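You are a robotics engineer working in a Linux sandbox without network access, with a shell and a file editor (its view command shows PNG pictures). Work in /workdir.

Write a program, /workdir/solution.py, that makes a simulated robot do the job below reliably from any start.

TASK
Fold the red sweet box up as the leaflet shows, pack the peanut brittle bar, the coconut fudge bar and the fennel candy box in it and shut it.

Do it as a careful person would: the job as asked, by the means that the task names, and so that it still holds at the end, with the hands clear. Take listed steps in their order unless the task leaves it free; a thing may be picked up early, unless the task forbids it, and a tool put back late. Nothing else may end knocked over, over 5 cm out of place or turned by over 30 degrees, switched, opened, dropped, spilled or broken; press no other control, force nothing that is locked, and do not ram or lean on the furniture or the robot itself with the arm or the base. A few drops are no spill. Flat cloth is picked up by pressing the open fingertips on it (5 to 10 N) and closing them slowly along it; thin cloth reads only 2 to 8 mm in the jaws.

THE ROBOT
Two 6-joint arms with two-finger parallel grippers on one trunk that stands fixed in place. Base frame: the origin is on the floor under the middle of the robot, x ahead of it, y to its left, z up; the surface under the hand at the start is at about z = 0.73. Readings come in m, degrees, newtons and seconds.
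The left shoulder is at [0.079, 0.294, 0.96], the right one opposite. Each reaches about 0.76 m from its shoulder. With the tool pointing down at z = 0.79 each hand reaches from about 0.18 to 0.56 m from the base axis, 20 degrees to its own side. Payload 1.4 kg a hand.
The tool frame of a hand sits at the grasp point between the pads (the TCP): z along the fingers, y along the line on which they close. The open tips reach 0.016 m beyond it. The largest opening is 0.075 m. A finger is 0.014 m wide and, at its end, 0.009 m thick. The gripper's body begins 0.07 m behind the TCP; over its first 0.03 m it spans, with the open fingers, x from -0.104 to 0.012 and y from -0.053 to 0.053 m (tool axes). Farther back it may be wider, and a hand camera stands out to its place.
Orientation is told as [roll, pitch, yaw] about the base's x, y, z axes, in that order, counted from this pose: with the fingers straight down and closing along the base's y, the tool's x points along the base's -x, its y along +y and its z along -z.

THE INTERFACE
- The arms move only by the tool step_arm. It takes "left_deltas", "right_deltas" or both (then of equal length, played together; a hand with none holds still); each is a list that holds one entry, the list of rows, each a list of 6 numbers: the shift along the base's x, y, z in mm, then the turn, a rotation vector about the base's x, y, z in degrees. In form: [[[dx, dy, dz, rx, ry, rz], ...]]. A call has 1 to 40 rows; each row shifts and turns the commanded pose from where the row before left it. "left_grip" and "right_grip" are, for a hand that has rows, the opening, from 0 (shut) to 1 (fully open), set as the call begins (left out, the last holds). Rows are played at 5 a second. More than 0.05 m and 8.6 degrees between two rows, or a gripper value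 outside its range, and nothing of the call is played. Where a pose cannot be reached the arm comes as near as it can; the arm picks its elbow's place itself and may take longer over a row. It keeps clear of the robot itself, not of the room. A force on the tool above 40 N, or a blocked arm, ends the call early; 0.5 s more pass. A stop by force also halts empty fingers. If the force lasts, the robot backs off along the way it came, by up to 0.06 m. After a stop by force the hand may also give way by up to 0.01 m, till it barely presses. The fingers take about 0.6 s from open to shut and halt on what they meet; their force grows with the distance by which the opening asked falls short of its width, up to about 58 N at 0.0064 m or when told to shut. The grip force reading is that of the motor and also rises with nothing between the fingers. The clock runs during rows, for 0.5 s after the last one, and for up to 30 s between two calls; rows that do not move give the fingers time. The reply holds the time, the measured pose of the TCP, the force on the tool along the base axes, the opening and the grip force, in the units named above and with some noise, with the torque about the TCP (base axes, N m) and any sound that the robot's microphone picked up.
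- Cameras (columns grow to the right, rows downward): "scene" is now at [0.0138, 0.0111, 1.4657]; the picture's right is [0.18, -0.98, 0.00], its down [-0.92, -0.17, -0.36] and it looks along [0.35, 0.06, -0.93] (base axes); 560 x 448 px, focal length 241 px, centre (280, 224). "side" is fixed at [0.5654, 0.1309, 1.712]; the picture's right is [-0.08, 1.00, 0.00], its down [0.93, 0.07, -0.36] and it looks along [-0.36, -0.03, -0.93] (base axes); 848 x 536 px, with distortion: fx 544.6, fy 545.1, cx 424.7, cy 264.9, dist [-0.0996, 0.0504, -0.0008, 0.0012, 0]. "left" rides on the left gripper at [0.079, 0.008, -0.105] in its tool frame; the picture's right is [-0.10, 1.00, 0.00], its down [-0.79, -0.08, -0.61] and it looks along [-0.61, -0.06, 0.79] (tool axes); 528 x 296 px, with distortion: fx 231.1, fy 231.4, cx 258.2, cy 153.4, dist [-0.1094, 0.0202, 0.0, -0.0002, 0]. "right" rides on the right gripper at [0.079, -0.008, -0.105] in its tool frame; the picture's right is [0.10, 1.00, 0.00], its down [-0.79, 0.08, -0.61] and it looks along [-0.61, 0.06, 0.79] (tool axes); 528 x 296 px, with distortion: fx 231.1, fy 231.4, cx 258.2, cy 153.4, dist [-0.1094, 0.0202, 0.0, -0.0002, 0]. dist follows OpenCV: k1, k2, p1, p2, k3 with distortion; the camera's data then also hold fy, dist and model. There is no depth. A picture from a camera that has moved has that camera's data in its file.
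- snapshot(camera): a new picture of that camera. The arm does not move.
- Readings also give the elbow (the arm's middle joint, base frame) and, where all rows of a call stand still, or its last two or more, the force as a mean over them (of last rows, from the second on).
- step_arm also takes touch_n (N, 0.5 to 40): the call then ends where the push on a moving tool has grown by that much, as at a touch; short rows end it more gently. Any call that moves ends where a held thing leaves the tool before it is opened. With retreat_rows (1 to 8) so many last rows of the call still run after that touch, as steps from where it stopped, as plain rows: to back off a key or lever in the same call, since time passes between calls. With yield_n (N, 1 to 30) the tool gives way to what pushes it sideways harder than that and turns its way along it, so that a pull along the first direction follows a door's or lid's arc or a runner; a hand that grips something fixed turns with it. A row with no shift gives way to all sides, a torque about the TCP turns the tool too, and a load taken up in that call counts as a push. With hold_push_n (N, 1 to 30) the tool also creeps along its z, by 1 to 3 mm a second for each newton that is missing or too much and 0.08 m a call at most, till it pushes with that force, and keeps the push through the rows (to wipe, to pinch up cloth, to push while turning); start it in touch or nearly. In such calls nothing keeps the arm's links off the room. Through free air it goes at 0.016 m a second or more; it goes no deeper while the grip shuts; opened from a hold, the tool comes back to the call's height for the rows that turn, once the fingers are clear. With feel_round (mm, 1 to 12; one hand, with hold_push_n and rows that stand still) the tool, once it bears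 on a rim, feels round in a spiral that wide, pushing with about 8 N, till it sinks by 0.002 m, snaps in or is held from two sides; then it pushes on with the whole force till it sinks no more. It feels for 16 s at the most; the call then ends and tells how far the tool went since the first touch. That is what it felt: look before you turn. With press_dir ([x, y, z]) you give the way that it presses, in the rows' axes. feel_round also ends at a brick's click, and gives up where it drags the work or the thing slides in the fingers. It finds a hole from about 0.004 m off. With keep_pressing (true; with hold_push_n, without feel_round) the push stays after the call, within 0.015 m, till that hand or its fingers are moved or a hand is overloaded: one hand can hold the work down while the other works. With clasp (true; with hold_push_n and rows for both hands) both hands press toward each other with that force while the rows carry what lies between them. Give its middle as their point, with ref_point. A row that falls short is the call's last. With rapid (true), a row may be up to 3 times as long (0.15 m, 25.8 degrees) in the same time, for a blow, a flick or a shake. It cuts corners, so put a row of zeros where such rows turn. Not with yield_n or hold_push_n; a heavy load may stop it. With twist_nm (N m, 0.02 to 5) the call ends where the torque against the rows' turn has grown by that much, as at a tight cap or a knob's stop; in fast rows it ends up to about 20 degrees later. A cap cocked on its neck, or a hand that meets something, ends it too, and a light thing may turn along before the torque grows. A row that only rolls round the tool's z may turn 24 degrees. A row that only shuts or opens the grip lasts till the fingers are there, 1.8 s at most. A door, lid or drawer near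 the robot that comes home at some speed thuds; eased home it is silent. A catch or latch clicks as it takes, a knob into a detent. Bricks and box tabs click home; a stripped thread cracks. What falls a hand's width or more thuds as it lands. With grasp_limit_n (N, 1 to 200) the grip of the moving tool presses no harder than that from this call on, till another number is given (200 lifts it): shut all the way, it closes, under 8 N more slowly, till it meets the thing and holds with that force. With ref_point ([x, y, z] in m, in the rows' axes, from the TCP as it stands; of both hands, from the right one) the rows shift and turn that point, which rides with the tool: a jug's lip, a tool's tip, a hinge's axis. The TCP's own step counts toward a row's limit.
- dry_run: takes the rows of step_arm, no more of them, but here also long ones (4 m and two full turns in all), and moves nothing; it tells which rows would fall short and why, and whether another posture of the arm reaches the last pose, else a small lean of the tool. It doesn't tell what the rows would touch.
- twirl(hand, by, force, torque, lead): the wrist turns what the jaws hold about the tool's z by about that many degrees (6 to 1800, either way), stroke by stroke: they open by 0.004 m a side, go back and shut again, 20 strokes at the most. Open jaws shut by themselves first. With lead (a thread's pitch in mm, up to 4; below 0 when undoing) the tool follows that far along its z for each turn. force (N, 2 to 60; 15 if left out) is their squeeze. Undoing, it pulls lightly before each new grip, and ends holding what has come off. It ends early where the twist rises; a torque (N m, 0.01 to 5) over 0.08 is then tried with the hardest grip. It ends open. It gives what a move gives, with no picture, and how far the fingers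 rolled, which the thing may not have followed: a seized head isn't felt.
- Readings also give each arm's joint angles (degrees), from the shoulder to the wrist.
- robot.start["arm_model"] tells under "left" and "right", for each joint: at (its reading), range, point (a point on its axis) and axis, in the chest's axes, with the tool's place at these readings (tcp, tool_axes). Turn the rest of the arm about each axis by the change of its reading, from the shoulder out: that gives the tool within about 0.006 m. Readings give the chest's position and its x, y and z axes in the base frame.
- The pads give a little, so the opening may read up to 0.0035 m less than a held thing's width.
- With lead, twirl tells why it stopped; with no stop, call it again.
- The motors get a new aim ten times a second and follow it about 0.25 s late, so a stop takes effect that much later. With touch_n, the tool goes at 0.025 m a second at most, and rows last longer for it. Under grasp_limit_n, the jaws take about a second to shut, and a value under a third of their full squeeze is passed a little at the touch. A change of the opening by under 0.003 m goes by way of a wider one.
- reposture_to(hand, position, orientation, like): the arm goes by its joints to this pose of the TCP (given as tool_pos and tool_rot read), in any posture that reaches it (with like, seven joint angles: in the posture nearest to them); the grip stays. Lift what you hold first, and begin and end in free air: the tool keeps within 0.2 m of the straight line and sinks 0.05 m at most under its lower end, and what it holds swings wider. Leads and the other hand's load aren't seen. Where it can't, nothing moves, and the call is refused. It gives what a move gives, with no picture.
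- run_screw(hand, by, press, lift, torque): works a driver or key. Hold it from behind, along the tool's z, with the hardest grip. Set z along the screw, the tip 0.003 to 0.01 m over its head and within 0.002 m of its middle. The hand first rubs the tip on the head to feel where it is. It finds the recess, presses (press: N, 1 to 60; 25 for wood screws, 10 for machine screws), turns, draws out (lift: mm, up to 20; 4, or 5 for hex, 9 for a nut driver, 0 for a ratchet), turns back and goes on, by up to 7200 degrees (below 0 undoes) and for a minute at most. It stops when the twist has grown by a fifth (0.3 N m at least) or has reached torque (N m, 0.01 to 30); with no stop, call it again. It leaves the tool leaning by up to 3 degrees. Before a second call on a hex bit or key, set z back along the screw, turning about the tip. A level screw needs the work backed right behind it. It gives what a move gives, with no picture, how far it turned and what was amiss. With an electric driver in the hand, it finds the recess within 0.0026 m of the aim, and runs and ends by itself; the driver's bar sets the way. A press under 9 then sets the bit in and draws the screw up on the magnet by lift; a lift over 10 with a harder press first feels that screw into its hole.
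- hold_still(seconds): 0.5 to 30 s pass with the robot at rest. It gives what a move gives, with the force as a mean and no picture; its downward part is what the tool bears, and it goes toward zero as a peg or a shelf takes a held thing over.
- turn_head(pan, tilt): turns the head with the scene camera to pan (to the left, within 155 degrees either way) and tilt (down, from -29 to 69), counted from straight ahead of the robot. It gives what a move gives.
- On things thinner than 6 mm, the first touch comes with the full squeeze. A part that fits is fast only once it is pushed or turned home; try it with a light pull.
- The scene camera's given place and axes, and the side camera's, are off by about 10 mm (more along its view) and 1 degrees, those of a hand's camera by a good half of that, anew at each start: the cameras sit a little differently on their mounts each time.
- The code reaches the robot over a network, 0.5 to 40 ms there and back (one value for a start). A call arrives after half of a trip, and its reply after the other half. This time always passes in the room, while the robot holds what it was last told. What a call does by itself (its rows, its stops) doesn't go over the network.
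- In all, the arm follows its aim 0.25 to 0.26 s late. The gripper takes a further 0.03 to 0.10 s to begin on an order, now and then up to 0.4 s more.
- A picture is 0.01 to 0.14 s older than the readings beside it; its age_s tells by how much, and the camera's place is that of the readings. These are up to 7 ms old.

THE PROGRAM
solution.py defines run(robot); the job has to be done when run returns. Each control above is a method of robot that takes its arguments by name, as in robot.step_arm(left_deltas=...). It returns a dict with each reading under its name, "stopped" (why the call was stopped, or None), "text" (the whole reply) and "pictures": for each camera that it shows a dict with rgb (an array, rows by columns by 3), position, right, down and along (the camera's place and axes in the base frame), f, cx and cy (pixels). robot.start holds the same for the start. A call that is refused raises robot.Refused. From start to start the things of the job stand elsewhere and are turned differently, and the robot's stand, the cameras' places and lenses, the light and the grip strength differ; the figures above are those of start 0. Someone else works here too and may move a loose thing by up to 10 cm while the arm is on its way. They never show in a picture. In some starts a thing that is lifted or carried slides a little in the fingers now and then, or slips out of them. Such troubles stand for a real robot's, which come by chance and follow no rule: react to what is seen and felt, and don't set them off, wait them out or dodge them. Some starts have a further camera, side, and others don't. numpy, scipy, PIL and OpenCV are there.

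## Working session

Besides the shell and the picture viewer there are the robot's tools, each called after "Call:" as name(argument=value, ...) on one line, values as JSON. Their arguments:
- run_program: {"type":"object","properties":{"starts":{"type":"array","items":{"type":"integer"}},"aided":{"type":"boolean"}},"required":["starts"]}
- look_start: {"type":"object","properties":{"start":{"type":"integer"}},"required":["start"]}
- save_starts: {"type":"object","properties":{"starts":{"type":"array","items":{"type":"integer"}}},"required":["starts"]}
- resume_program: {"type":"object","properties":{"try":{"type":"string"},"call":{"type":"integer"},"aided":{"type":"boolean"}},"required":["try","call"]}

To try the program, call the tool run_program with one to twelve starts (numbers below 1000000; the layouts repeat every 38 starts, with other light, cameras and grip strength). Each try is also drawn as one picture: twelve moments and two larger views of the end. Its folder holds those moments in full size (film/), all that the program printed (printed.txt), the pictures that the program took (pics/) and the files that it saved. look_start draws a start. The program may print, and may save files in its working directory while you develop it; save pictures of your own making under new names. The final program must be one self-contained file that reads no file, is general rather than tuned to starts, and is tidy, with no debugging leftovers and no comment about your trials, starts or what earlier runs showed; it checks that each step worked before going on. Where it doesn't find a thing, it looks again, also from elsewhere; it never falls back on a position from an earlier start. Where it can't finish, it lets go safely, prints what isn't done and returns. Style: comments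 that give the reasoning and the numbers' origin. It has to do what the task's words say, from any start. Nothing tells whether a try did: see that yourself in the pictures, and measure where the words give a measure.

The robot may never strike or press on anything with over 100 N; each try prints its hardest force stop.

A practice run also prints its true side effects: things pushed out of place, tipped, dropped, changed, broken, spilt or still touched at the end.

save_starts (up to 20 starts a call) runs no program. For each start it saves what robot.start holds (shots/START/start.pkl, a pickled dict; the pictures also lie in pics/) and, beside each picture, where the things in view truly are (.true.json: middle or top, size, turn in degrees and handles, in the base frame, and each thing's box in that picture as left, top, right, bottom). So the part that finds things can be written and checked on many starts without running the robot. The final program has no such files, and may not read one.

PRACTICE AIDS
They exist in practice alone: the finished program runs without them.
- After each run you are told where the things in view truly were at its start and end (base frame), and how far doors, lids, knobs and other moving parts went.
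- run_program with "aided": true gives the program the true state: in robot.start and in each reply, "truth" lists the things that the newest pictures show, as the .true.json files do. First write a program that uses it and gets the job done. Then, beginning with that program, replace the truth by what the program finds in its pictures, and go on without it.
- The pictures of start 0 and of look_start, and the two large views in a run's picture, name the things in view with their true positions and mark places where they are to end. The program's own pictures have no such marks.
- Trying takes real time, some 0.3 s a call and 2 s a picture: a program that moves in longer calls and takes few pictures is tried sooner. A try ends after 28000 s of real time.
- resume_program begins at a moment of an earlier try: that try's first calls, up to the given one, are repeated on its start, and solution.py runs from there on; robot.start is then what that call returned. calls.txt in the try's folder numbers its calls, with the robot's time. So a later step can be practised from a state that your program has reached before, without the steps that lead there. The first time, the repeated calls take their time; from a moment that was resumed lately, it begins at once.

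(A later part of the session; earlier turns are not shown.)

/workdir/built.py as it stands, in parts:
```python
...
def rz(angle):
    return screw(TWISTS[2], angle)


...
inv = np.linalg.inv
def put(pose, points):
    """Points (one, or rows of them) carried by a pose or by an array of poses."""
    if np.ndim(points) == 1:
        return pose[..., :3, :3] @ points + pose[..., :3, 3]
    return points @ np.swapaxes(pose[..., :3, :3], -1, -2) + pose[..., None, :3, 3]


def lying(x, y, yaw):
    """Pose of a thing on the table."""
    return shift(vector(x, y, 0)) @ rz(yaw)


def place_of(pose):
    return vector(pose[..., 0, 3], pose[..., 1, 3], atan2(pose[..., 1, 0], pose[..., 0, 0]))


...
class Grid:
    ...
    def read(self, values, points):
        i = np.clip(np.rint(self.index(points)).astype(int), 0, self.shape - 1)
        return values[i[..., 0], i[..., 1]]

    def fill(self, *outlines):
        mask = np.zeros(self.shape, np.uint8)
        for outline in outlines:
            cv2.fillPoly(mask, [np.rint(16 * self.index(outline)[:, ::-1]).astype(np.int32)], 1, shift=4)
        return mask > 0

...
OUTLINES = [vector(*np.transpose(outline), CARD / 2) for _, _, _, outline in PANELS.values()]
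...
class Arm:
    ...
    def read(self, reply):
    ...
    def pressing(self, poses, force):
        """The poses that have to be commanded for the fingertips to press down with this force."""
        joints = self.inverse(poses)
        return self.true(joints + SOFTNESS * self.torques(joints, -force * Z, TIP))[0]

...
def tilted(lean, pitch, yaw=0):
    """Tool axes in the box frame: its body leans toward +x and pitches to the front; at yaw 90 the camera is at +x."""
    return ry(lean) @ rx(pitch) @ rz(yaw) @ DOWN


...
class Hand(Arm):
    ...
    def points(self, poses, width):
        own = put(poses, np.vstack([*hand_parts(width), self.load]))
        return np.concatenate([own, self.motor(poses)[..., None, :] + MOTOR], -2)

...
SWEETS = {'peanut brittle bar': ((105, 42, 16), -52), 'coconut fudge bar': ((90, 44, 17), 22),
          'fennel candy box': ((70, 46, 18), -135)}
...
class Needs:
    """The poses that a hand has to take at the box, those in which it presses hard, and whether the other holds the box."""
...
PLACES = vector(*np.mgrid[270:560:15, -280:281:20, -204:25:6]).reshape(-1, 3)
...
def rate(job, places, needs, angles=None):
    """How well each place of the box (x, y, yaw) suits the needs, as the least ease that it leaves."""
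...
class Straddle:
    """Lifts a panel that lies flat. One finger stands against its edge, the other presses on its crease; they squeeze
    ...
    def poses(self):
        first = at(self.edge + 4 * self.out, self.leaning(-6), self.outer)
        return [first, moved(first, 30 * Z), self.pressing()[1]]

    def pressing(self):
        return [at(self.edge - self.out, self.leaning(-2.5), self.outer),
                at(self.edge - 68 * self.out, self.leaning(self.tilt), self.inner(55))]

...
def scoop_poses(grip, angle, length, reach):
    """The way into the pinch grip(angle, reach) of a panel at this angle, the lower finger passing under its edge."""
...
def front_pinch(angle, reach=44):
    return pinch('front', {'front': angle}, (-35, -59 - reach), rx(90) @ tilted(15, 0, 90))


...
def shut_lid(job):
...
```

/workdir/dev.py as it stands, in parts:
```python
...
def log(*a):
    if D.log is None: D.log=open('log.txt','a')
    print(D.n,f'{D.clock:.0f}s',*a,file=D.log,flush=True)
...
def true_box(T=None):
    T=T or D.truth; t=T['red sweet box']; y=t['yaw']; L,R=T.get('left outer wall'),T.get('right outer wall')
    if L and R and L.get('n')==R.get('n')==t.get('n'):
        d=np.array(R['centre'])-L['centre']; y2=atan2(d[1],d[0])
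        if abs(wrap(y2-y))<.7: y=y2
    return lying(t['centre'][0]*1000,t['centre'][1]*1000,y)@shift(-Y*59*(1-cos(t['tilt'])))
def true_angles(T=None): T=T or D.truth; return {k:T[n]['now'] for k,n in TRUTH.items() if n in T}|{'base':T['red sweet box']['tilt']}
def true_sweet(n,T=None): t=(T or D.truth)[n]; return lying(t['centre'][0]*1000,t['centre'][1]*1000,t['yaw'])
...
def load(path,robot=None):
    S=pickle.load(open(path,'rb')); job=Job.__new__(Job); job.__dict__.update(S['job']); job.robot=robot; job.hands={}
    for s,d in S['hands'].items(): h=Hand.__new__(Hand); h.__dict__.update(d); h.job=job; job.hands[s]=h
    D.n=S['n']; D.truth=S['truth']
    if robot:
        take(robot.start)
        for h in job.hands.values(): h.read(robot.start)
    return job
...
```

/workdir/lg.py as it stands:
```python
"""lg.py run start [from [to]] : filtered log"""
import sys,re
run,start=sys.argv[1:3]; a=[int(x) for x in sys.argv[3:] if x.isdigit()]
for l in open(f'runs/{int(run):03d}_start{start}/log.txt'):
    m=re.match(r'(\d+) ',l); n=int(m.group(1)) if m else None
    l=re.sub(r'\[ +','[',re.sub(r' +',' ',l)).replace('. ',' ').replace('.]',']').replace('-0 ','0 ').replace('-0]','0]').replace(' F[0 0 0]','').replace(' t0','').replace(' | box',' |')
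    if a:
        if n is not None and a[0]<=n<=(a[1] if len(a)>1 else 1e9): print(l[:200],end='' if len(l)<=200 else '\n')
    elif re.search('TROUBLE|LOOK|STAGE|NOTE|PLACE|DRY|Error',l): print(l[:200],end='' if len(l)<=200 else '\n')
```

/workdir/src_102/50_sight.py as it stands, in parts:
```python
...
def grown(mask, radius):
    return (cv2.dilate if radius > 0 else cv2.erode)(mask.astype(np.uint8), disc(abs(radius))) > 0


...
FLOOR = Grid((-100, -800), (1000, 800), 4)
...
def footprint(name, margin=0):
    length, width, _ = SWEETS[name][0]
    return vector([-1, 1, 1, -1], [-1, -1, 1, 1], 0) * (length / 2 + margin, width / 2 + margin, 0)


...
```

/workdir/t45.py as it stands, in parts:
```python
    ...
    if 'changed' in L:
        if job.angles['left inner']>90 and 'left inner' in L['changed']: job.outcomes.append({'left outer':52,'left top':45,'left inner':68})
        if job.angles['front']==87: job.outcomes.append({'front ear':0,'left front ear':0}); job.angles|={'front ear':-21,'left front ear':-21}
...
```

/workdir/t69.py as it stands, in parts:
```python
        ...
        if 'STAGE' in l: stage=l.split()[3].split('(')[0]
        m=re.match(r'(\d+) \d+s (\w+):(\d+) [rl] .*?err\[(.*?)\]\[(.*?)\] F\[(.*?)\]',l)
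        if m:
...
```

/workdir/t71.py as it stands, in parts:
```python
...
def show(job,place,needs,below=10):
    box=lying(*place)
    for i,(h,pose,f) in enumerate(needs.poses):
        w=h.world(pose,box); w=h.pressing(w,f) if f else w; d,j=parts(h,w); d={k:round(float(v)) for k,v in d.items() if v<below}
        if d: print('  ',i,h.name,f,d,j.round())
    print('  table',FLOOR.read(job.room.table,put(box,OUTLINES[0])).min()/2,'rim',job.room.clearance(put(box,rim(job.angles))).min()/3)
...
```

View /workdir/runs/102_start28/film.png

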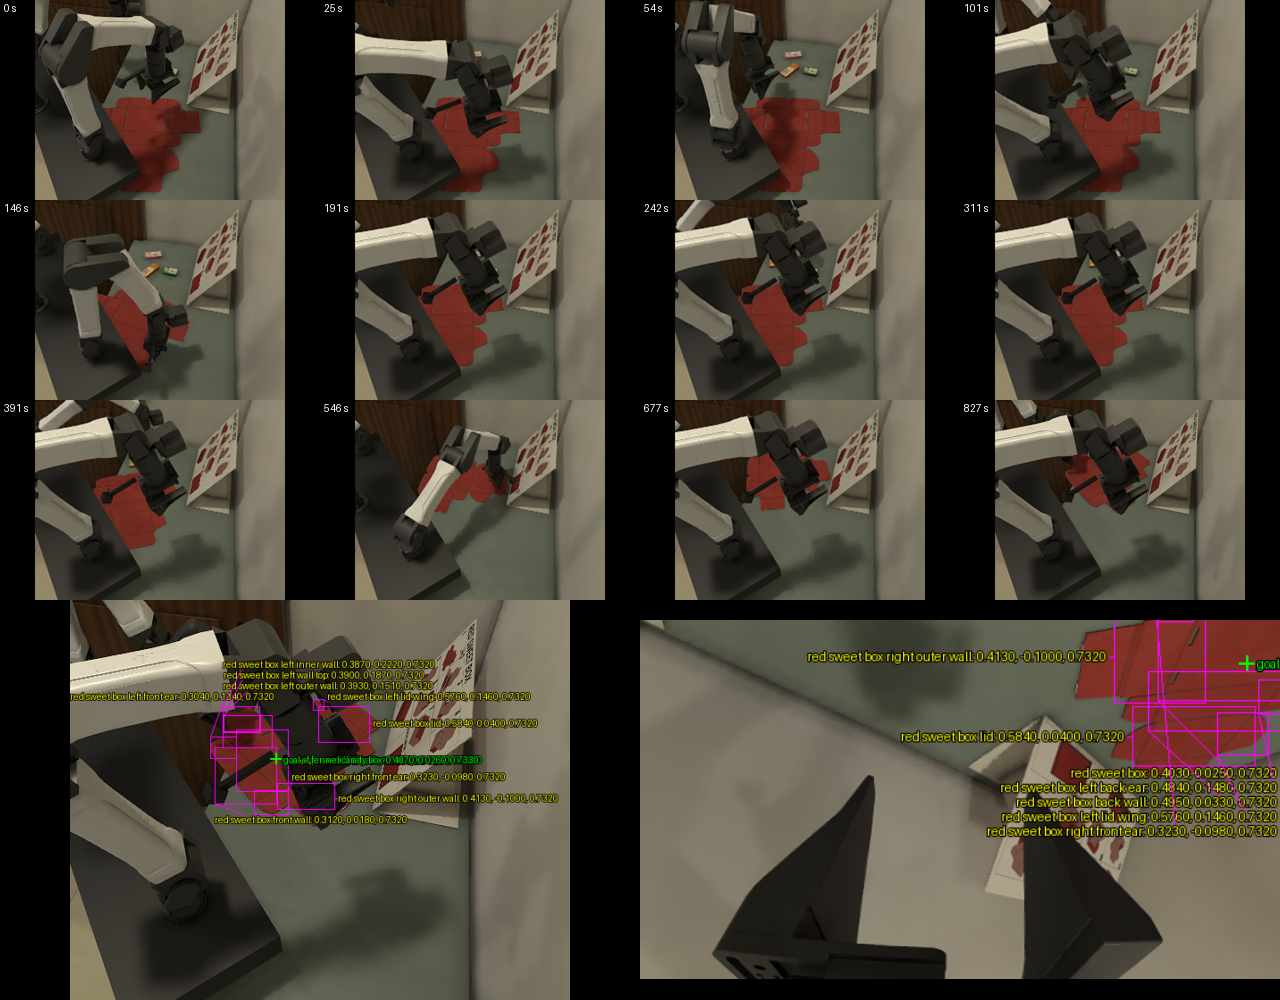

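```bash
cd /workdir; cat t72.py; ls runs/102_start28/st | tr '\n' ' '; cat dev.py | head -150
```

```text
from t71 import *
job=job_of('runs/101_start28'); _,views=t35.get('runs/101_start28')
im=picture=t35.picture(job,views)[::-1,::-1].copy()
lift=Straddle((22,-124),-Y,rz(5)@tilted(15,0,90),48); poses=scoop_poses(front_pinch,18,67,44)+[front_pinch(90)]+lift.poses()
places=np.vstack([place_of(job.box),PLACES]); sc=np.array([rate(job,places,Needs(h,poses,lift.pressing())) for h in job.hands.values()]); print(sc[:,0],place_of(job.box))
for thr in sc.max()-np.array([3,1.5]):
    g=np.flatnonzero(sc.max(0)>thr); d=norm(put(lying(*places[g].T),MIDDLE)-put(job.box,MIDDLE))+np.abs(wrap(places[g,2]-places[0,2]))*2.6
    i=g[d.argmin()]; print(thr,len(g),places[i]+(0,0,90),sc[:,i],d.min())
for o in OUTLINES: m=FLOOR.fill(put(lying(*places[i]),o)); im[m&~grown(m,-1)]=(0,255,0)
im[(FLOOR.points[...,0]<147)&(np.abs(FLOOR.points[...,1])<421)]//=2
cv2.imwrite('v/a.png',cv2.resize(im[::-1,::-1][40:,100:],None,fx=3.5,fy=3.5)[...,::-1])
show(job,places[i],Needs(job.hands[RIGHT],poses,lift.pressing()))
p=vector(375,-200,-160); show(job,p,Needs(job.hands[RIGHT],poses,lift.pressing())); print(job.room.clearance(put(lying(*way_to(job,p,4).T),rim({}))).min(1), job.room.clearance(put(job.box,rim({}))).min())
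0082.pkl 0082survey.pkl 0098.pkl 0113.pkl 0126.pkl 0165.pkl 0171.pkl 0174.pkl 0191.pkl 0209.pkl 0225.pkl 0241.pkl 0258.pkl 0274.pkl 0288.pkl 0300.pkl 0312.pkl 0324.pkl 0338.pkl 0353.pkl 0365.pkl 0380.pkl 0395.pkl 0411.pkl 0422.pkl 0439.pkl 0450.pkl """Development hooks: logging, truth, pickled state."""
import sys,os,pickle,time,traceback,json,glob
sys.path.insert(0,'/workdir')
import built as B
from built import *
np.set_printoptions(precision=1,suppress=True,linewidth=220)
TRUTH={'front':'front wall','back':'back wall','lid':'lid','flap':'tuck flap'}
for n,w in (('','right'),('left ','left')): TRUTH.update({n+'front ear':w+' front ear',n+'back ear':w+' back ear',n+'outer':w+' outer wall',n+'top':w+' wall top',n+'inner':w+' inner wall',n+'wing':w+' lid wing'})
class D: n=0; truth={}; clock=0; log=None; shown={}; verbose=True
def log(*a):
    if D.log is None: D.log=open('log.txt','a')
    print(D.n,f'{D.clock:.0f}s',*a,file=D.log,flush=True)
def take(r):
    for t in r.get('truth') or []: D.truth[t['name'].replace('red sweet box ','')]=dict(t,n=D.n)
    D.clock=r.get('clock',D.clock)
def true_box(T=None):
    T=T or D.truth; t=T['red sweet box']; y=t['yaw']; L,R=T.get('left outer wall'),T.get('right outer wall')
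    if L and R and L.get('n')==R.get('n')==t.get('n'):
        d=np.array(R['centre'])-L['centre']; y2=atan2(d[1],d[0])
        if abs(wrap(y2-y))<.7: y=y2
    return lying(t['centre'][0]*1000,t['centre'][1]*1000,y)@shift(-Y*59*(1-cos(t['tilt'])))
def true_angles(T=None): T=T or D.truth; return {k:T[n]['now'] for k,n in TRUTH.items() if n in T}|{'base':T['red sweet box']['tilt']}
def true_sweet(n,T=None): t=(T or D.truth)[n]; return lying(t['centre'][0]*1000,t['centre'][1]*1000,t['yaw'])
def state(job):
    return dict(job={k:v for k,v in job.__dict__.items() if k not in ('robot','hands')},hands={s:{k:v for k,v in h.__dict__.items() if k!='job'} for s,h in job.hands.items()},n=D.n,truth=dict(D.truth))
def save(job,tag=''):
    os.makedirs('st',exist_ok=True); pickle.dump(state(job),open(f'st/{D.n:04d}{tag}.pkl','wb'))
def load(path,robot=None):
    S=pickle.load(open(path,'rb')); job=Job.__new__(Job); job.__dict__.update(S['job']); job.robot=robot; job.hands={}
    for s,d in S['hands'].items(): h=Hand.__new__(Hand); h.__dict__.update(d); h.job=job; job.hands[s]=h
    D.n=S['n']; D.truth=S['truth']
    if robot:
        take(robot.start)
        for h in job.hands.values(): h.read(robot.start)
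    return job
def _slim(self):
    d={k:v for k,v in self.__dict__.items() if k not in ('redness','card','rgb','patches')}; d['png']=cv2.imencode('.png',self.rgb)[1]; return d
def _fat(self,d):
    self.__dict__.update(d); self.rgb=cv2.imdecode(d['png'],1); del self.png; self.develop()
View.__getstate__=_slim; View.__setstate__=_fat
def hook(cls,name):
    def deco(f):
        old=getattr(cls,name); setattr(cls,name,lambda *a,**k:f(old,*a,**k)); return f
    return deco
@hook(Job,'call')
def _(old,job,control,**k):
    r=old(job,control,**k); D.n+=1; take(r)
    if control=='dry_run':
        if 'fall short' in r['text']: log('DRY',r['text'][:150])
        return r
    odd={k:v for k,v in r.items() if not any(k.endswith(e) for e in ('stopped','text','clock','_pos','_rot','_force','mean force','_torque','_width','angles','_elbow','z of','chest position','chest axes','tilt','truth','pictures','so far','taken'))}
    if odd or r.get('stopped'): log('NOTE',r.get('stopped') or '',odd)
    return r
@hook(Hand,'snap')
def _(old,hand):
    v=old(hand); v.n=D.n; v.truth=dict(D.truth); os.makedirs('views',exist_ok=True); pickle.dump(v,open(f'views/{D.n:04d}.pkl','wb')); return v
def changes():
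    now={k:round(v) for k,v in true_angles().items()}; ch={k:v for k,v in now.items() if abs(v-D.shown.get(k,0))>1}; D.shown={**D.shown,**ch}
    return ' '.join(f"{k.replace('left ','L').replace(' ','')}={v}" for k,v in ch.items())
@hook(Hand,'go')
def _(old,hand,*a,**k):
    f=sys._getframe(2)
    while f.f_code.co_name in ('move','go','_','<lambda>','approach'): f=f.f_back
    r=old(hand,*a,**k)
    if D.verbose:
        job=hand.job; s=f'{f.f_code.co_name}:{f.f_lineno} {hand.name[0]}'; pt=hand.point if hand.force.any() else TIP; e=put(hand.pose(),pt)-put(hand.aim,pt)
        if job.box is not None:
            M=(job.box@hand.mirror)[:3,:3].T; s+=f' {np.rint(put(hand.here(),put(hand.flip,pt))).astype(int)} err{np.rint(M@e).astype(int)}{np.rint(difference(hand.here(),hand.there())[3:]).astype(int)} F{M@hand.force}'
        s+=f' w{hand.width:.1f} {changes()}'+(f' R{norm(np.array(r[hand.name+"_force"])):.0f}' if norm(hand.force)>10 else '')
        if D.G is not None: d=place_of(inv(job.box)@D.G@true_box()); s+=f" | box{d} t{D.truth['red sweet box']['tilt']}"
        log(s)
    return r
def main(f):
    def run(robot):
        take(robot.start); t0=time.time()
        try: f(robot)
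        except Exception as e:
            log(traceback.format_exc()); print('EXC',D.n,repr(e),traceback.format_exc().split('\n')[-4].strip())
        print('calls',D.n,'clock',round(D.clock),'real',round(time.time()-t0),'cpu',round(time.process_time()))
    return run
# ---- aided tracking: log the tracker's error, fall back on the truth when it is wrong
D.G=None; D.aid=False; D.troubles=0; D.most=6; D.until=1e9
class Enough(Exception): pass
def errors(box,angles,G,T=None):
    tb=G@true_box(T); ta=true_angles(T); d=place_of(inv(tb)@box); e={k:angles[k]-v for k,v in ta.items()}
    for n in ('','left '):
        if n+'inner' in e and n+'top' in e: e[n+'inner']+=e[n+'top']; e[n+'top']/=4
    return d,e,tb,ta
@hook(Job,'survey')
def _(old,job):
    old(job)
    if 'red sweet box' in D.truth:
        D.G=job.G=job.box@inv(true_box()); log('SURVEY',place_of(D.G),[(n[:6],place_of(inv(D.G@true_sweet(n))@p)) for n,p in job.sweets.items() if n in D.truth])
    save(job,'survey')
@hook(Job,'track')
def _(old,job,views):
    os.makedirs('looks',exist_ok=True); t=time.process_time()
    pickle.dump(dict(box=job.box,angles=job.angles,outcomes=job.outcomes,locked=list(job.locked),packed={n:job.sweets[n] for n in job.packed},views=[v.n for v in views],truth=dict(D.truth),G=D.G,
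        hold={s:(h.holding,h.pose()) for s,h in job.hands.items()}),open(f'looks/{D.n:04d}.pkl','wb'))
    fit=old(job,views); s='LOOK '+(f"{len(views)}v {fit.matched} {fit.share:.2f} {fit.stray:.3f} {'' if fit.sound else 'UNSOUND '}cpu{time.process_time()-t:.1f} ")
    if D.G is None:
        log(s,*( [place_of(fit.box)+(0,0,90),' '.join(f"{k.replace('left ','L').replace(' ','')}={v:.0f}" for k,v in fit.angles.items() if abs(v)>3)] if fit else [])); return fit
    T={k:t for k,t in D.truth.items() if t['n']>=views[0].n-1 or k=='red sweet box'}
    d,e,tb,ta=errors(fit.box if fit else job.box,fit.angles if fit else job.angles,D.G,T); bad={k:round(v) for k,v in e.items() if abs(v)>3.5}
    wrong=fit.sound and (max([abs(v) for v in e.values()]+[0])>8 or norm(d[:2])>6 or abs(d[2])>2.5)
    log(s,place_of(tb)+(0,0,90),'err',d,bad,'WRONG' if wrong else '')
    if wrong and D.aid:
        fit.box=tb; fit.angles={**job.angles,**ta}
    return fit
@hook(Job,'recover')
def _(old,job):
    if sys.exc_info()[0]:
        log('TROUBLE',repr(sys.exc_info()[1]),[f'{f.name}:{f.lineno}' for f in traceback.extract_tb(sys.exc_info()[2]) if f.name not in ('_','<lambda>')][1:]); D.troubles+=1
        if D.troubles>D.most: raise Enough('troubles')
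    old(job)
def traced(name,after):
    f=getattr(B,name)
    def g(*a,**k): r=f(*a,**k); after(r,*a); return r
    setattr(B,name,g)
traced('best_place',lambda r,job,*a:log('PLACE',r[0]+(0,0,90),r[1].hand.name,rate(job,r[0][None],r[1],*a[1:])))
def _persist(job,reached,step,tries,old=B.persist):
    name=getattr(step,'func',step).__name__.replace('<lambda>','survey')+str(getattr(step,'args',(0,))[1:]).replace(',)',')').replace(' ','').replace("'",''); log('STAGE',name); n=[0]
    def counted():
        n[0]+=1; log('TRY',name,n[0]); D.job=job
        if D.clock>D.until: raise Enough('clock')
        if n[0]>D.tries.get(name.split('(')[0],5): raise Enough('tries '+name)
        if job.tints: save(job)
        step()
    ok=old(job,reached,counted,tries); D.report.append(f"{name.replace('fold_','')[:14]}:{n[0]}{'' if ok else '!'}"); return ok
D.tries={'fold_front':26,'fold_side':12,'fold_back':9,'pack':7,'shut_lid':7}
B.persist=_persist; D.report=[]
B.print=lambda *a:log('PRINT',*a)
def whole(robot):
    try: B.run(robot)
    finally: print(' '.join(D.report),'troubles',D.troubles)
```

```bash
cd /workdir; cat > t90.py <<'EOF'
from t71 import *
import dev
job=dev.load('runs/102_start28/st/0450.pkl')
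lift=Straddle((22,-124),-Y,rz(5)@tilted(15,0,90),48); poses=scoop_poses(front_pinch,18,67,44)+[front_pinch(90)]+lift.poses()
for n in ('0411','0422','0439','0450'):
    job=dev.load(f'runs/102_start28/st/{n}.pkl')
    places=np.vstack([place_of(job.box),PLACES]); sc=np.array([rate(job,places,Needs(h,poses,lift.pressing())) for h in job.hands.values()]); print(n,sc[:,0],place_of(job.box),sc.max())
for thr in (sc.max()-np.array([5,4,3,1.5])):
    g=np.flatnonzero(sc.max(0)>thr); print(thr,len(g)); 
g=np.argsort(-sc.max(0))[:25]
for i in g: print(places[i]+(0,0,90),sc[:,i])
for h in job.hands.values(): show(job,places[0],Needs(h,poses,lift.pressing()))
job0=dev.load('runs/102_start28/st/0082.pkl')
im=np.zeros(FLOOR.shape+(3,),np.uint8)
im[job.room.table>0]=(90,110,90); im[job.room.free>0]+=40
for b,c in ((job0.box,(255,0,0)),(job.box,(0,255,0)),(lying(*places[g[0]]),(0,0,255))):
    m=FLOOR.fill(*[put(b,o) for o in OUTLINES]); im[m&~grown(m,-1)]=c
for j,c in ((job0,(255,255,0)),(job,(255,0,255))):
    for n,p in j.sweets.items(): im[FLOOR.fill(put(p,footprint(n)))]=c
im[(FLOOR.points[...,0]<147)&(np.abs(FLOOR.points[...,1])<421)]//=2
cv2.imwrite('v/a.png',cv2.resize(im[::-1,::-1],None,fx=2.5,fy=2.5)[...,::-1])
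EOF
OMP_NUM_THREADS=1 python3 t90.py; cat src/50_sight.py | sed -n '/^class Room/,$p'
```

```text
0411 [-60.   -26.54] [451.    47.08 -86.03] 8.485281
0422 [-26.94  -8.56] [420.75  65.57 -98.98] 8.485281
0439 [-11.31 -11.31] [396.14  57.01 -96.64] 8.485281
0450 [-11.31 -11.31] [414.37  66.68 -83.43] 8.485281
3.485280990600586 24
4.485280990600586 17
5.485280990600586 10
6.985280990600586 3
[420.  20.  24.] [-45.63   8.49]
[405.   0.  42.] [-38.34   7.97]
[405.  20.  42.] [-46.49   7.94]
[420.  20.  30.] [-49.99   6.67]
[420.  20.  18.] [-8.46  6.4 ]
[420.   0.  24.] [-36.16   5.96]
[420.  20.  42.] [-56.55   5.66]
[420.  20.  36.] [-53.63   5.66]
[420.   0.  36.] [-43.52   5.66]
[420.   0.  42.] [-46.15   5.66]
[420.   0.  18.] [-8.53  5.39]
[405.   0.  36.] [-8.47  5.35]
[405.  20.  36.] [-8.36  5.32]
[435.  20.  24.] [-56.2    4.81]
[405. -20.  36.] [-8.58  4.81]
[420.   0.  30.] [-40.19   4.81]
[405.  20.  48.] [-48.78   4.58]
[390.  20.  48.] [-39.15   4.47]
[405.  40.  42.] [-57.5    4.22]
[405. -20.  30.] [-12.28   3.92]
[405.   0.  30.] [-12.18   3.88]
[405.  20.  30.] [-12.09   3.85]
[405. -20.  24.] [-14.68   3.62]
[405.   0.  24.] [-14.59   3.59]
[405. -20.  18.] [-15.77   3.18]
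   0 right 0 {'guard': -10} [ 75.  36. 121. -10. 124. -37.]
   1 right 0 {'guard': 1} [ 72.  42. 116. -13. 122. -39.]
   2 right 0 {'guard': 5} [ 71.  41. 116. -12. 121. -40.]
   3 right 0 {'guard': 7} [ 71.  42. 115. -12. 121. -41.]
   7 right 0 {'margin': -47} [ 40.  92. -68. 115.  53. -66.]
  table -11.313708 rim 7.542472203572591
   0 left 0 {'guard': -4} [ 70.  27. 138. -14. 125. -29.]
   1 left 0 {'guard': 7} [ 66.  34. 135. -20. 123. -33.]
   7 left 0 {'margin': -4} [ 26.  72.  55.  92.  50. -68.]
  table -11.313708 rim 7.542472203572591
class Room:
    """Where the table is, and how far it is from there to anything that stands on it or behind it."""

    def __init__(self):
        self.free = 450 - norm(FLOOR.points)            # until it has been seen: nothing tall stands this near
        self.table = self.posts = self.free
        self.ahead = X                                  # square to the table's near edge

    def survey(self, views, tints, own, shoulder):
        """The job's own things, given as convex sets of points, hide free table."""
        bare = [(norm(colours(view, 5) - tints[view.side]) < .07) | grown(shadow(view.camera, *own), 3) for view in views]
        known = FLOOR.fill(*map(hull_of, own))
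        table = grown(grown((on_floor(views, bare) > .3) | grown(known, 3), 1), -3)
        pieces = cv2.connectedComponents(table.astype(np.uint8))[1]
        table = grown(pieces == np.bincount(pieces[known & table]).argmax(), 2)
        pieces = cv2.connectedComponents((~table).astype(np.uint8))[1]
        table |= np.bincount(pieces.ravel())[pieces] < 45           # specks under 3 cm across
        # The near edge is the longest straight piece of the rim by the robot. On this side of it there is nothing to hit.
        rim, normals = FLOOR.points[table & ~grown(table, -1) & ~grown(known, 5)], put(rz(np.arange(-70, 71)), X)
        steps = np.arange(100, 420, 2)
        votes = (np.abs((normals @ rim.T)[:, None] - steps[:, None]) < 6).sum(-1)
        turn, step = np.unravel_index(votes.argmax(), votes.shape)
        self.ahead = normals[turn]
        beyond, leftward = FLOOR.points @ self.ahead - steps[step], (FLOOR.points - shoulder) @ np.cross(Z, self.ahead)
        robot = (np.abs(FLOOR.points) < (200, 460, 1)).all(-1)
        things = ~table & ~robot & ((beyond > 20) | (norm(FLOOR.points) > 590))
        wide = grown(grown(things, -10), 16)
        self.posts = FLOOR.distance(things & ~wide)
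        # The table's left end meets a wall. Parts of that look like table, so it is taken where it seems nearest.
        ends = [leftward[things & wide & (np.abs(beyond - line) < 4) & (leftward > 0)].min(initial=800)
                for line in range(30, 250, 10)]
        wall = leftward > max(np.percentile(ends, 15), 130)
        self.table = -FLOOR.distance(table & ~wall & (beyond > 0))
        self.free = FLOOR.distance(things | wall)

    def clearance(self, points):
        """Wide things ahead are leaflets, which lean back. Slim ones stand upright, and count as 150 mm tall."""
        height = points[..., 2]
        return np.minimum(FLOOR.read(self.free, points - .35 * height[..., None] * self.ahead),
                          np.hypot(FLOOR.read(self.posts, points), np.maximum(height - 150, 0)))Traceback (most recent call last):
  File "/workdir/t90.py", line 15, in <module>
    im[job.room.table>0]=(90,110,90); im[job.room.free>0]+=40
    ~~^^^^^^^^^^^^^^^^^^
IndexError: boolean index did not match indexed array along axis 0; size of axis is 278 but size of corresponding boolean axis is 275
```

```bash
cd /workdir; cat > t90.py <<'EOF'
from t71 import *
import dev
job=dev.load('runs/102_start28/st/0450.pkl')
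job0=dev.load('runs/102_start28/st/0082.pkl'); job1=dev.load('runs/102_start28/st/0165.pkl')
im=np.zeros(FLOOR.shape+(3,),np.uint8)
im[FLOOR.read(job.room.table,FLOOR.points)>0]=(90,110,90); im[FLOOR.read(job.room.free,FLOOR.points)>0]+=40
for b,c in ((job0.box,(255,0,0)),(job.box,(0,255,0)),(lying(420,20,24-90),(0,0,255))):
    m=FLOOR.fill(*[put(b,o) for o in OUTLINES]); im[m&~grown(m,-1)]=c
for j,c in ((job0,(255,255,0)),(job1,(255,0,255))):
    for n,p in j.sweets.items(): im[FLOOR.fill(put(p,footprint(n)))]=c
im[(FLOOR.points[...,0]<147)&(np.abs(FLOOR.points[...,1])<421)]//=2
cv2.imwrite('v/a.png',cv2.resize(im[::-1,::-1],None,fx=2.5,fy=2.5)[...,::-1])
EOF
OMP_NUM_THREADS=1 python3 t90.py; python3 lg.py 102 25 872 905
```

```text
873 1590s travel:700 l [6 -55 229] err[2 1 -2][0 0 0] w74.8 |[1.9 0.2 0 ]
874 1590s LOOK 2v 379 0.72 0.008 cpu4.2 [326.6 -28.1 -0.4] err [-1.2 1.1 0 ] {'lid': 4} 
874 1590s STAGE shut_lid()
874 1590s TRY shut_lid() 1
874 1590s PLACE [327.7 -26.9 -0.4] right [12]
876 1605s travel:700 l [375 -38 283] err[-2 2 3][1 0 0] w74.8 |[1.2 -1.1 0 ]
878 1608s travel:700 r [-6 66 261] err[-1 -2 0][0 0 0] w54.4 |[1.2 -1.1 0 ]
879 1610s tuck_lid:2501 r [-4 74 216] err[1 1 0][0 0 0] w54.4 |[1.2 -1.1 0 ]
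880 1611s tuck_lid:2502 r [2 17 175] err[2 -3 -2][-1 0 0] F[0 0 -5] w54.5 lid=9 flap=94 |[1.2 -1.1 0 ]
881 1612s tuck_lid:2503 r [1 2 169] err[1 -3 -3][-1 -1 0] F[0 0 -5] w40.5 lid=14 flap=100 |[1.2 -1.1 0 ]
882 1614s tuck_lid:2505 r [1 25 156] err[1 9 5][1 0 -1] F[0 2.5 -6 ] w40.9 lid=11 flap=115 |[1.2 -1.1 0 ]
883 1616s tuck_lid:2509 r [-1 10 142] err[-1 6 2][1 0 -1] F[0 1.5 -6 ] w48.6 lid=21 |[0.2 -0.1 0 ]
884 1618s tuck_lid:2509 r [0 17 138] err[0 23 15][5 1 -1] F[0 1.5 -6 ] w54.3 back=91 lid=9 |[0.2 -0.1 0 ]
885 1619s tuck_lid:2509 r [-1 13 135] err[-1 25 25][5 2 -1] F[0 1.5 -6 ] w55.5 lid=16 base=2 |[-0.8 -0.1 -1 ] t2
886 1621s tuck_lid:2509 r [1 9 108] err[1 26 12][5 0 -2] F[0 1.5 -6 ] w57.3 lid=14 flap=80 base=0 |[-3.8 -9.1 -2 ]
887 1622s tuck_lid:2509 r [3 6 93] err[3 23 12][5 -1 -2] F[0 1.5 -6 ] w62.1 lid=20 flap=90 |[-3.8 -10.1 -2 ]
888 1624s tuck_lid:2514 r [-3 11 93] err[-3 28 19][7 0 -2] F[0 1.5 -6 ] w62.1 lid=22 flap=92 |[-6.8 -4.1 -1 ]
889 1625s tuck_lid:2514 r [-5 17 86] err[-5 35 21][8 1 -2] F[0 1.5 -6 ] w74.9 lid=39 flap=87 base=10 |[-7.8 1 0 ] t10
890 1626s tuck_lid:2514 r [-5 26 89] err[-5 43 28][11 0 -3] F[0 1.5 -6 ] w62.3 lid=36 flap=90 |[-7.8 1 0 ] t10
891 1627s tuck_lid:2514 r [-5 30 88] err[-5 47 33][11 1 -3] F[0 1.5 -6 ] w62.1 lid=40 base=12 |[-7.8 1.6 0 ] t12
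892 1628s tuck_lid:2514 r [-5 34 85] err[-5 52 35][13 1 -3] F[0 1.5 -6 ] w61.7 back=84 lid=46 |[-7.8 0.8 0 ] t11
893 1631s tuck_lid:2518 r [-3 62 104] err[-3 40 25][9 0 -1] F[0 -1 -8] w61.7 lid=26 base=4 |[-7.8 -0.2 1 ] t4
894 1632s insist:624 r [-4 64 104] err[-4 42 25][9 0 -1] F[0 -1 -12.5] w61.7 lid=28 base=6 R17 |[-7.8 0.6 1 ] t6
895 1632s tuck_lid:2520 r [-4 63 100] err[-4 48 21][10 0 -2] F[0 -1 -12.5] w75.3 lid=36 flap=88 base=12 R16 |[-7.8 0.6 1 ] t12
896 1634s press_home:2525 r [-4 71 98] err[-4 56 30][12 1 -3] F[0 0 -7] w75.3 lid=45 base=17 |[-6.7 -0.7 2 ] t17
897 1635s press_home:2531 r [-15 40 107] err[-4 6 12][1 1 0] w74.8 lid=19 base=0 |[-7.8 5.9 3 ]
898 1636s press_home:2532 r [-12 30 169] err[-1 1 4][0 0 0] w74.8 flap=64 |[-7.8 5.9 3 ]
900 1641s travel:700 r [160 -61 158] err[-1 2 5][0 0 0] w74.8 |[-7.8 5.9 3 ]
903 1643s travel:700 r [113 -29 184] err[-3 0 0][0 0 0] w74.8 |[-7.8 5.9 3 ]
904 1643s LOOK 2v 330 0.69 0.000 cpu8.1 [333.7 -19.1 2.6] err [-1 -1 0.3] {'lid': 4} 
904 1643s TRY shut_lid() 2
904 1643s PLACE [332.7 -18.2 2.9] left [12]Traceback (most recent call last):
  File "/workdir/t90.py", line 6, in <module>
    im[FLOOR.read(job.room.table,FLOOR.points)>0]=(90,110,90); im[FLOOR.read(job.room.free,FLOOR.points)>0]+=40
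    ~~^^^^^^^^^^^^^^^^^^^^^^^^^^^^^^^^^^^^^^^^^^^
IndexError: boolean index did not match indexed array along axis 0; size of axis is 278 but size of corresponding boolean axis is 275
```

View /workdir/v/a.png

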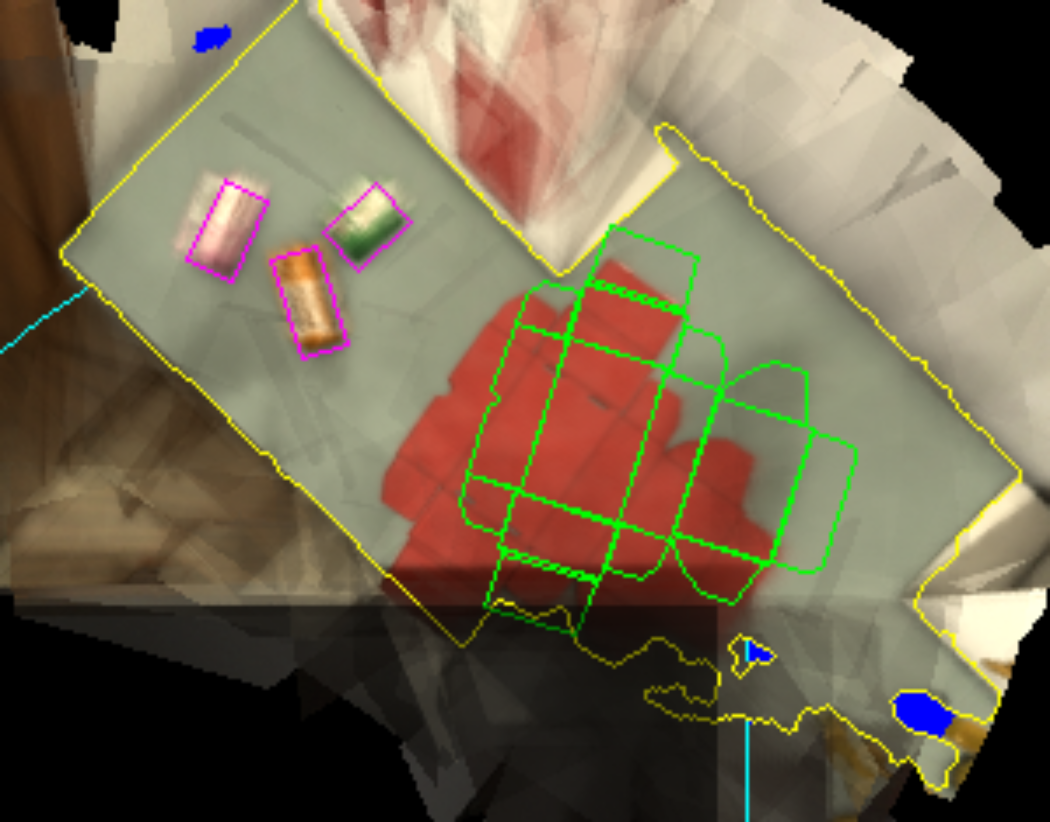

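```bash
cd /workdir; cat > t91.py <<'EOF'
import sys,glob,pickle,re
from dev import *
for run in sys.argv[1:]:
  for d in sorted(glob.glob(f'runs/{run}_start*')):
    L=open(d+'/log.txt').read().split('\n'); ns=[int(l.split()[0]) for l in L if 'TRY shut_lid() 1' in l]
    if not ns: continue
    S=pickle.load(open(f'{d}/st/{ns[0]:04d}.pkl','rb')); a=true_angles(S['truth']); b=true_box(S['truth'])
    errs=[re.search(r'err\[(.*?)\]',l).group(1).split() for l in L if 'tuck_lid' in l and 'err[' in l]
    tries=sum('TRY shut_lid' in l for l in L)
    print(d[5:],place_of(b)+(0,0,90),' '.join(f"{k.replace('left ','L').replace(' ','')}={a[k]:.0f}" for k in ('back','front','lid','flap','wing','left wing','outer','left outer','top','left top','inner','left inner')),'ey',[int(e[1]) for e in errs[3:9]],tries)
    print('      ',[np.rint(place_of(inv(b)@true_sweet(n,S['truth']))).astype(int).tolist()+[round(S['truth'][n]['centre'][2]*1000-730)] for n in SWEETS])
EOF
python3 t91.py 095 097 102; ls runs/102_start25/film; python3 lg.py 102 25 800 872 | grep -v travel
```

```text
095_start10 [338. -21.   1.] back=88 front=91 lid=-0 flap=45 wing=100 Lwing=101 outer=90 Louter=90 top=81 Ltop=82 inner=98 Linner=97 ey [10, 8, 8, 5, 2, 2] 2
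       [[1, -6, 0, 11], [0, -5, -179, 27], [0, -5, 0, 45]]
095_start11 [404.  -9.   5.] back=90 front=91 lid=-0 flap=47 wing=100 Lwing=101 outer=90 Louter=90 top=81 Ltop=85 inner=98 Linner=95 ey [4, 4, 7, 7, 5, 8] 2
       [[-3, -7, -1, 11], [-8, -7, 2, 27], [3, -4, 180, 45]]
095_start14 [369.   1. -12.] back=86 front=91 lid=-1 flap=47 wing=103 Lwing=101 outer=90 Louter=90 top=83 Ltop=83 inner=96 Linner=96 ey [10, 9, 9, 5, 3, 4] 1
       [[0, -7, 180, 11], [1, -7, -179, 27], [9, -6, -179, 45]]
095_start22 [423. 159.  23.] back=88 front=90 lid=-1 flap=47 wing=100 Lwing=101 outer=90 Louter=90 top=83 Ltop=82 inner=96 Linner=97 ey [4, 4, 5, 4, 3, 9] 2
       [[-1, -7, 179, 11], [-2, -7, 1, 27], [1, -5, -180, 45]]
095_start4 [384. -19.  -7.] back=87 front=90 lid=-1 flap=48 wing=101 Lwing=102 outer=90 Louter=90 top=81 Ltop=81 inner=98 Linner=98 ey [9, 6, 2, 3, 2, 6] 1
       [[3, -9, -2, 11], [1, -9, -1, 27], [1, -7, 179, 45]]
095_start6 [396. -21. -13.] back=86 front=90 lid=-0 flap=47 wing=101 Lwing=101 outer=90 Louter=90 top=82 Ltop=82 inner=98 Linner=98 ey [11, 11, 8, 6, 6, 8] 2
       [[-3, -14, 0, 11], [4, -10, -3, 27], [1, -10, 178, 45]]
095_start8 [329. -58.  -7.] back=89 front=90 lid=-1 flap=48 wing=101 Lwing=101 outer=90 Louter=90 top=82 Ltop=81 inner=98 Linner=98 ey [9, 7, 7, 7, 7, 6] 1
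       [[-10, -10, -178, 11], [0, -7, 0, 27], [-8, -7, 1, 45]]
097_start17 [377. -47.   1.] back=90 front=91 lid=0 flap=47 wing=101 Lwing=101 outer=90 Louter=90 top=81 Ltop=83 inner=99 Linner=96 ey [7, 6, 5, 7, 5, 4] 1
       [[-10, -4, 1, 11], [0, 0, -2, 27], [-12, -3, 4, 45]]
097_start21 [358. -35.   0.] back=89 front=91 lid=-1 flap=48 wing=101 Lwing=101 outer=90 Louter=90 top=81 Ltop=81 inner=98 Linner=98 ey [2, 5, 1, 4, 4, 4] 2
       [[3, -7, -2, 11], [1, -7, 180, 27], [-4, -5, 1, 45]]
097_start23 [370. -40. -10.] back=84 front=91 lid=-1 flap=48 wing=101 Lwing=101 outer=90 Louter=90 top=83 Ltop=82 inner=96 Linner=97 ey [11, 6, 6, 3, 3, 8] 1
       [[-5, -9, -1, 11], [0, -5, 179, 27], [-6, -5, -178, 45]]
097_start24 [354. -20.  -6.] back=86 front=90 lid=0 flap=46 wing=101 Lwing=103 outer=90 Louter=90 top=83 Ltop=80 inner=97 Linner=99 ey [9, 9, 11, 13, 17, 0] 4
       [[0, -4, -6, 11], [-3, -4, -1, 27], [0, -5, -1, 45]]
097_start26 [406. -38. -22.] back=85 front=90 lid=-1 flap=48 wing=101 Lwing=101 outer=90 Louter=90 top=83 Ltop=81 inner=96 Linner=98 ey [13, 11, 7, 7, 7, 6] 2
       [[-11, -9, 2, 11], [1, -8, 180, 27], [-1, -7, -179, 45]]
097_start35 [367. -38. -10.] back=86 front=91 lid=-1 flap=48 wing=101 Lwing=101 outer=90 Louter=90 top=82 Ltop=82 inner=97 Linner=97 ey [9, 9, 6, 7, 5, 6] 1
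       [[-6, -6, 179, 11], [0, -5, 0, 27], [0, -5, 0, 45]]
102_start13 [375.  19.   6.] back=90 front=91 lid=-1 flap=48 wing=103 Lwing=101 outer=90 Louter=90 top=84 Ltop=79 inner=95 Linner=100 ey [6, 8, 4, 5, 3, 9] 1
       [[-4, -6, 0, 11], [0, -7, -1, 27], [4, -7, -1, 45]]
102_start15 [355. -36.  -1.] back=84 front=91 lid=-1 flap=48 wing=103 Lwing=102 outer=90 Louter=90 top=81 Ltop=79 inner=98 Linner=100 ey [9, 3, 7, 5, 4, 5] 1
       [[-2, -4, -1, 11], [-4, -6, 177, 27], [-3, -6, 179, 45]]
102_start19 [373. -22.   0.] back=88 front=90 lid=-1 flap=48 wing=101 Lwing=101 outer=90 Louter=90 top=83 Ltop=84 inner=97 Linner=95 ey [2, 3, 0, 3, 4, 8] 1
       [[0, -3, 1, 11], [5, -8, 0, 27], [-2, -6, -179, 45]]
102_start20 [350.   0.  -6.] back=89 front=90 lid=-1 flap=48 wing=101 Lwing=101 outer=90 Louter=90 top=82 Ltop=82 inner=97 Linner=98 ey [7, 6, 6, 5, 3, 7] 1
       [[2, -4, 179, 11], [1, -4, 0, 27], [-2, -6, 179, 45]]
102_start25 [327. -23.   0.] back=89 front=90 lid=-1 flap=48 wing=101 Lwing=101 outer=90 Louter=90 top=81 Ltop=82 inner=98 Linner=97 ey [9, 6, 23, 25, 26, 23] 8
       [[2, -3, -1, 11], [-2, -8, -1, 27], [-1, -7, 179, 45]]
102_start27 [387.  18.   4.] back=86 front=90 lid=-1 flap=48 wing=101 Lwing=101 outer=90 Louter=90 top=81 Ltop=80 inner=98 Linner=99 ey [9, 6, 5, 5, 4, 5] 1
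       [[-1, -6, 0, 11], [3, -7, 0, 27], [0, -8, 0, 45]]
102_start29 [410. -33. -17.] back=84 front=90 lid=-1 flap=49 wing=101 Lwing=101 outer=90 Louter=90 top=82 Ltop=81 inner=97 Linner=98 ey [11, 8, 5, 5, 5, 6] 2
       [[-1, -4, 179, 11], [4, -9, 179, 27], [0, -9, 180, 45]]
102_start31 [ 341. -109.  -24.] back=87 front=91 lid=-0 flap=48 wing=100 Lwing=101 outer=90 Louter=90 top=83 Ltop=84 inner=96 Linner=95 ey [8, 7, 4, 4, 0, 2] 1
       [[-4, -6, 0, 11], [-4, -9, 0, 27], [1, -12, 22, 45]]
102_start32 [363. -38.   2.] back=89 front=91 lid=-1 flap=47 wing=101 Lwing=101 outer=90 Louter=90 top=81 Ltop=83 inner=98 Linner=96 ey [6, 4, 6, 2, 5, 6] 1
       [[1, -5, 0, 11], [-1, -8, 179, 27], [2, -8, -1, 45]]
102_start36 [392. -22.   0.] back=90 front=90 lid=-1 flap=46 wing=101 Lwing=101 outer=90 Louter=90 top=82 Ltop=84 inner=98 Linner=96 ey [1, 2, -3, 0, 1, 4] 1
       [[4, 0, 2, 11], [2, -4, -178, 27], [-2, -11, -1, 45]]
102_start37 [400.  44.   5.] back=86 front=90 lid=0 flap=46 wing=100 Lwing=101 outer=90 Louter=90 top=93 Ltop=81 inner=86 Linner=98 ey [7, 3, 6, 3, 4, 5] 1
       [[-1, -4, 179, 11], [0, -1, 0, 27], [0, -5, 179, 45]]
00_0s.png
01_54s.png
02_96s.png
03_185s.png
04_299s.png
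05_420s.png
06_655s.png
07_862s.png
08_1076s.png
09_1329s.png
10_1557s.png
11_1917s.png
800 1473s fold_wing:2440 r [54 43 128] err[0 7 0][1 0 0] F[-2.2 2.2 0 ] w55.0 lid=-5 wing=158 |[0.1 0 0.4]
801 1474s insist:624 r [53 44 128] err[-1 7 0][1 0 0] F[-1.2 1.2 0 ] w55.0 |[0.1 0 0.4]
802 1475s insist:624 r [54 39 128] err[0 3 -1][0 0 0] F[-0.1 0.1 0 ] w55.0 wing=154 |[0.1 0 0.4]
803 1476s fold_wing:2442 r [48 64 123] err[6 0 0][0 0 0] w6.3 lid=1 wing=172 |[0.1 0 0.4]
805 1482s fold_wing:2444 r [44 61 123] err[2 -2 -1][-1 0 0] w60.0 lid=-1 wing=141 |[0.1 0 0.4]
806 1484s fold_wing:2445 r [116 55 123] err[-1 1 -1][0 0 0] w60.0 wing=101 |[0.1 0 0.3]
807 1484s fold_wing:2446 r [151 56 142] err[-2 1 0][0 0 0] w60.0 back=86 |[0.1 0 0.3]
813 1492s LOOK 2v 338 0.73 0.001 cpu0.4 [329.6 -24.1 0.6] err [-1.1 -2 0.1] {} 
813 1492s STAGE fold_wing(-1)
813 1492s TRY fold_wing(-1) 1
813 1492s PLACE [327.6 -23 0.6] left [12]
814 1495s retreat:728 l [47 -57 46] err[-1 0 0][-1 0 -1] w2.3 |[1.1 2 -0.1]
815 1496s retreat:729 l [46 -59 45] err[-3 -1 -1][0 0 0] w26.4 |[1.1 2 -0.1]
816 1498s retreat:733 l [85 -54 97] err[0 3 1][0 0 0] w26.4 |[1.1 2 -0.1]
821 1509s hold:1656 r [51 -63 42] err[1 -5 -4][-1 0 0] w34.2 |[1.1 2 -0.1]
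822 1510s shut_jaws:1521 r [50 -58 44] err[0 0 -2][0 -1 0] w2.4 |[1.1 2 -0.1]
823 1511s bend:1516 r [51 -60 44] err[1 -1 -2][-1 0 -1] F[0 0 -2] w2.4 |[3.1 -0.1 -1.1]
824 1511s arrange:1728 r [51 -60 43] err[1 -1 -2][0 0 -1] F[0 0 -8] w2.4 |[3.1 -0.1 -1.1]
827 1516s LOOK 1v 140 0.74 0.001 cpu0.1 [327.6 -26.1 -0.4] err [-0.2 -0.7 0.2] {} 
830 1520s fold_wing:2436 l [116 118 124] err[0 0 -1][0 0 0] w55.1 |[0.2 0.7 -0.2]
831 1522s fold_wing:2440 l [123 39 126] err[-4 -4 4][-1 1 1] F[-1.4 -3.8 0 ] w54.8 Lwing=17 |[-1.8 -2.3 1.8] t1
832 1523s insist:624 l [123 38 126] err[-4 -5 4][-1 1 0] F[-1 -2.9 0 ] w54.8 |[-1.8 -2.3 1.4] t1
833 1524s insist:624 l [124 38 126] err[-4 -5 4][-1 1 0] F[-0.7 -1.9 0 ] w55.3 |[-1.8 -2.3 1.4] t1
834 1524s insist:624 l [125 41 126] err[-2 -2 4][0 1 0] F[-0.4 -1 0 ] w55.3 Lwing=15 |[-1.8 -2.3 1.4] t1
835 1526s fold_wing:2440 l [120 37 124] err[4 10 3][2 0 -1] F[-0.8 -0.7 0 ] w55.3 Lwing=22 |[-1.8 -2.3 1.4] t1
836 1526s insist:624 l [114 28 123] err[-2 1 1][1 0 0] F[-2.5 -2.1 0 ] w54.8 Lwing=41 |[-1.8 -2.3 1.4] t1
837 1528s fold_wing:2440 l [89 23 124] err[3 0 -3][0 -1 -1] F[-3.3 0 0 ] w54.7 lid=2 Lwing=99 |[-1.8 -1.3 0.8] t1
838 1529s insist:624 l [86 25 125] err[0 2 -2][0 -1 0] F[-4.5 0 0 ] w54.7 Lwing=106 |[-0.8 -1.3 0.8] t1
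839 1530s fold_wing:2440 l [49 49 131] err[-5 10 2][3 0 0] F[-3.2 3.2 0 ] w55.3 lid=-5 Lwing=169 |[-0.8 -0.3 -0.2]
840 1531s insist:624 l [50 44 131] err[-4 6 2][1 0 0] F[-1.2 1.2 0 ] w55.3 Lwing=163 |[-0.8 -0.3 -0.2]
841 1531s insist:624 l [50 38 129] err[-4 0 0][-1 0 0] w55.3 Lwing=157 |[-0.8 -0.3 -0.2]
842 1532s insist:624 l [52 37 128] err[-2 -1 -1][-1 0 0] F[0.5 -0.5 0 ] w55.3 Lwing=154 |[-0.8 -0.3 -0.2]
843 1534s fold_wing:2442 l [46 62 122] err[4 -3 -1][-2 0 0] w6.8 Lwing=172 |[-0.8 -0.3 -0.2]
845 1539s fold_wing:2444 l [42 63 121] err[0 -3 -2][-1 0 0] w59.8 lid=-2 Lwing=148 |[0.2 -0.3 -0.2]
846 1541s fold_wing:2445 l [116 56 123] err[-1 0 -1][0 0 0] w59.7 Lwing=101 |[0.2 -0.3 0.1]
847 1542s fold_wing:2446 l [150 56 143] err[-2 -1 1][0 0 0] w59.7 back=89 |[0.2 -0.3 -0.2]
853 1550s LOOK 2v 336 0.74 0.001 cpu0.4 [326.6 -26.1 -0.4] err [0.1 -0.2 0 ] {'lid': 4} 
853 1550s STAGE fold_flap()
853 1550s TRY fold_flap() 1
853 1550s PLACE [326.4 -26.1 -0.4] left [12]
854 1557s retreat:728 r [49 -61 43] err[1 -4 -2][-1 -1 -1] w2.4 |[-0.1 -0.8 0 ]
855 1559s retreat:729 r [46 -56 47] err[-2 1 2][0 0 0] w26.3 |[-0.1 -0.8 0 ]
856 1560s retreat:733 r [83 -53 99] err[0 3 3][0 0 0] w26.3 |[-0.1 -0.8 0 ]
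861 1569s fold_flap:2461 l [1 68 211] err[1 0 -2][0 0 0] w39.7 |[-0.1 -0.8 0 ]
862 1570s shut_jaws:1521 l [0 68 211] err[0 0 -3][0 0 0] w1.9 |[-0.1 -0.8 0 ]
863 1571s fold_flap:2463 l [-1 69 212] err[-1 1 -2][0 0 0] F[0 0 -6] w1.9 |[-0.1 -0.8 0 ]
864 1575s bend:1516 l [0 53 187] err[0 2 1][1 0 -1] F[0 0 -6] w1.9 lid=0 flap=87 base=7 |[0.9 -1.2 1 ] t7
866 1581s bend:1516 l [-1 49 203] err[-1 1 -2][0 0 0] w1.9 lid=-3 flap=49 base=0 |[0.9 0.2 0 ]
867 1582s release:2135 l [-2 51 206] err[-2 3 2][0 0 0] w33.9 lid=-1 |[1.9 0.2 0 ]
868 1583s release:2136 l [28 18 240] err[-4 2 3][0 1 0] w33.9 |[1.9 0.2 0 ]
```

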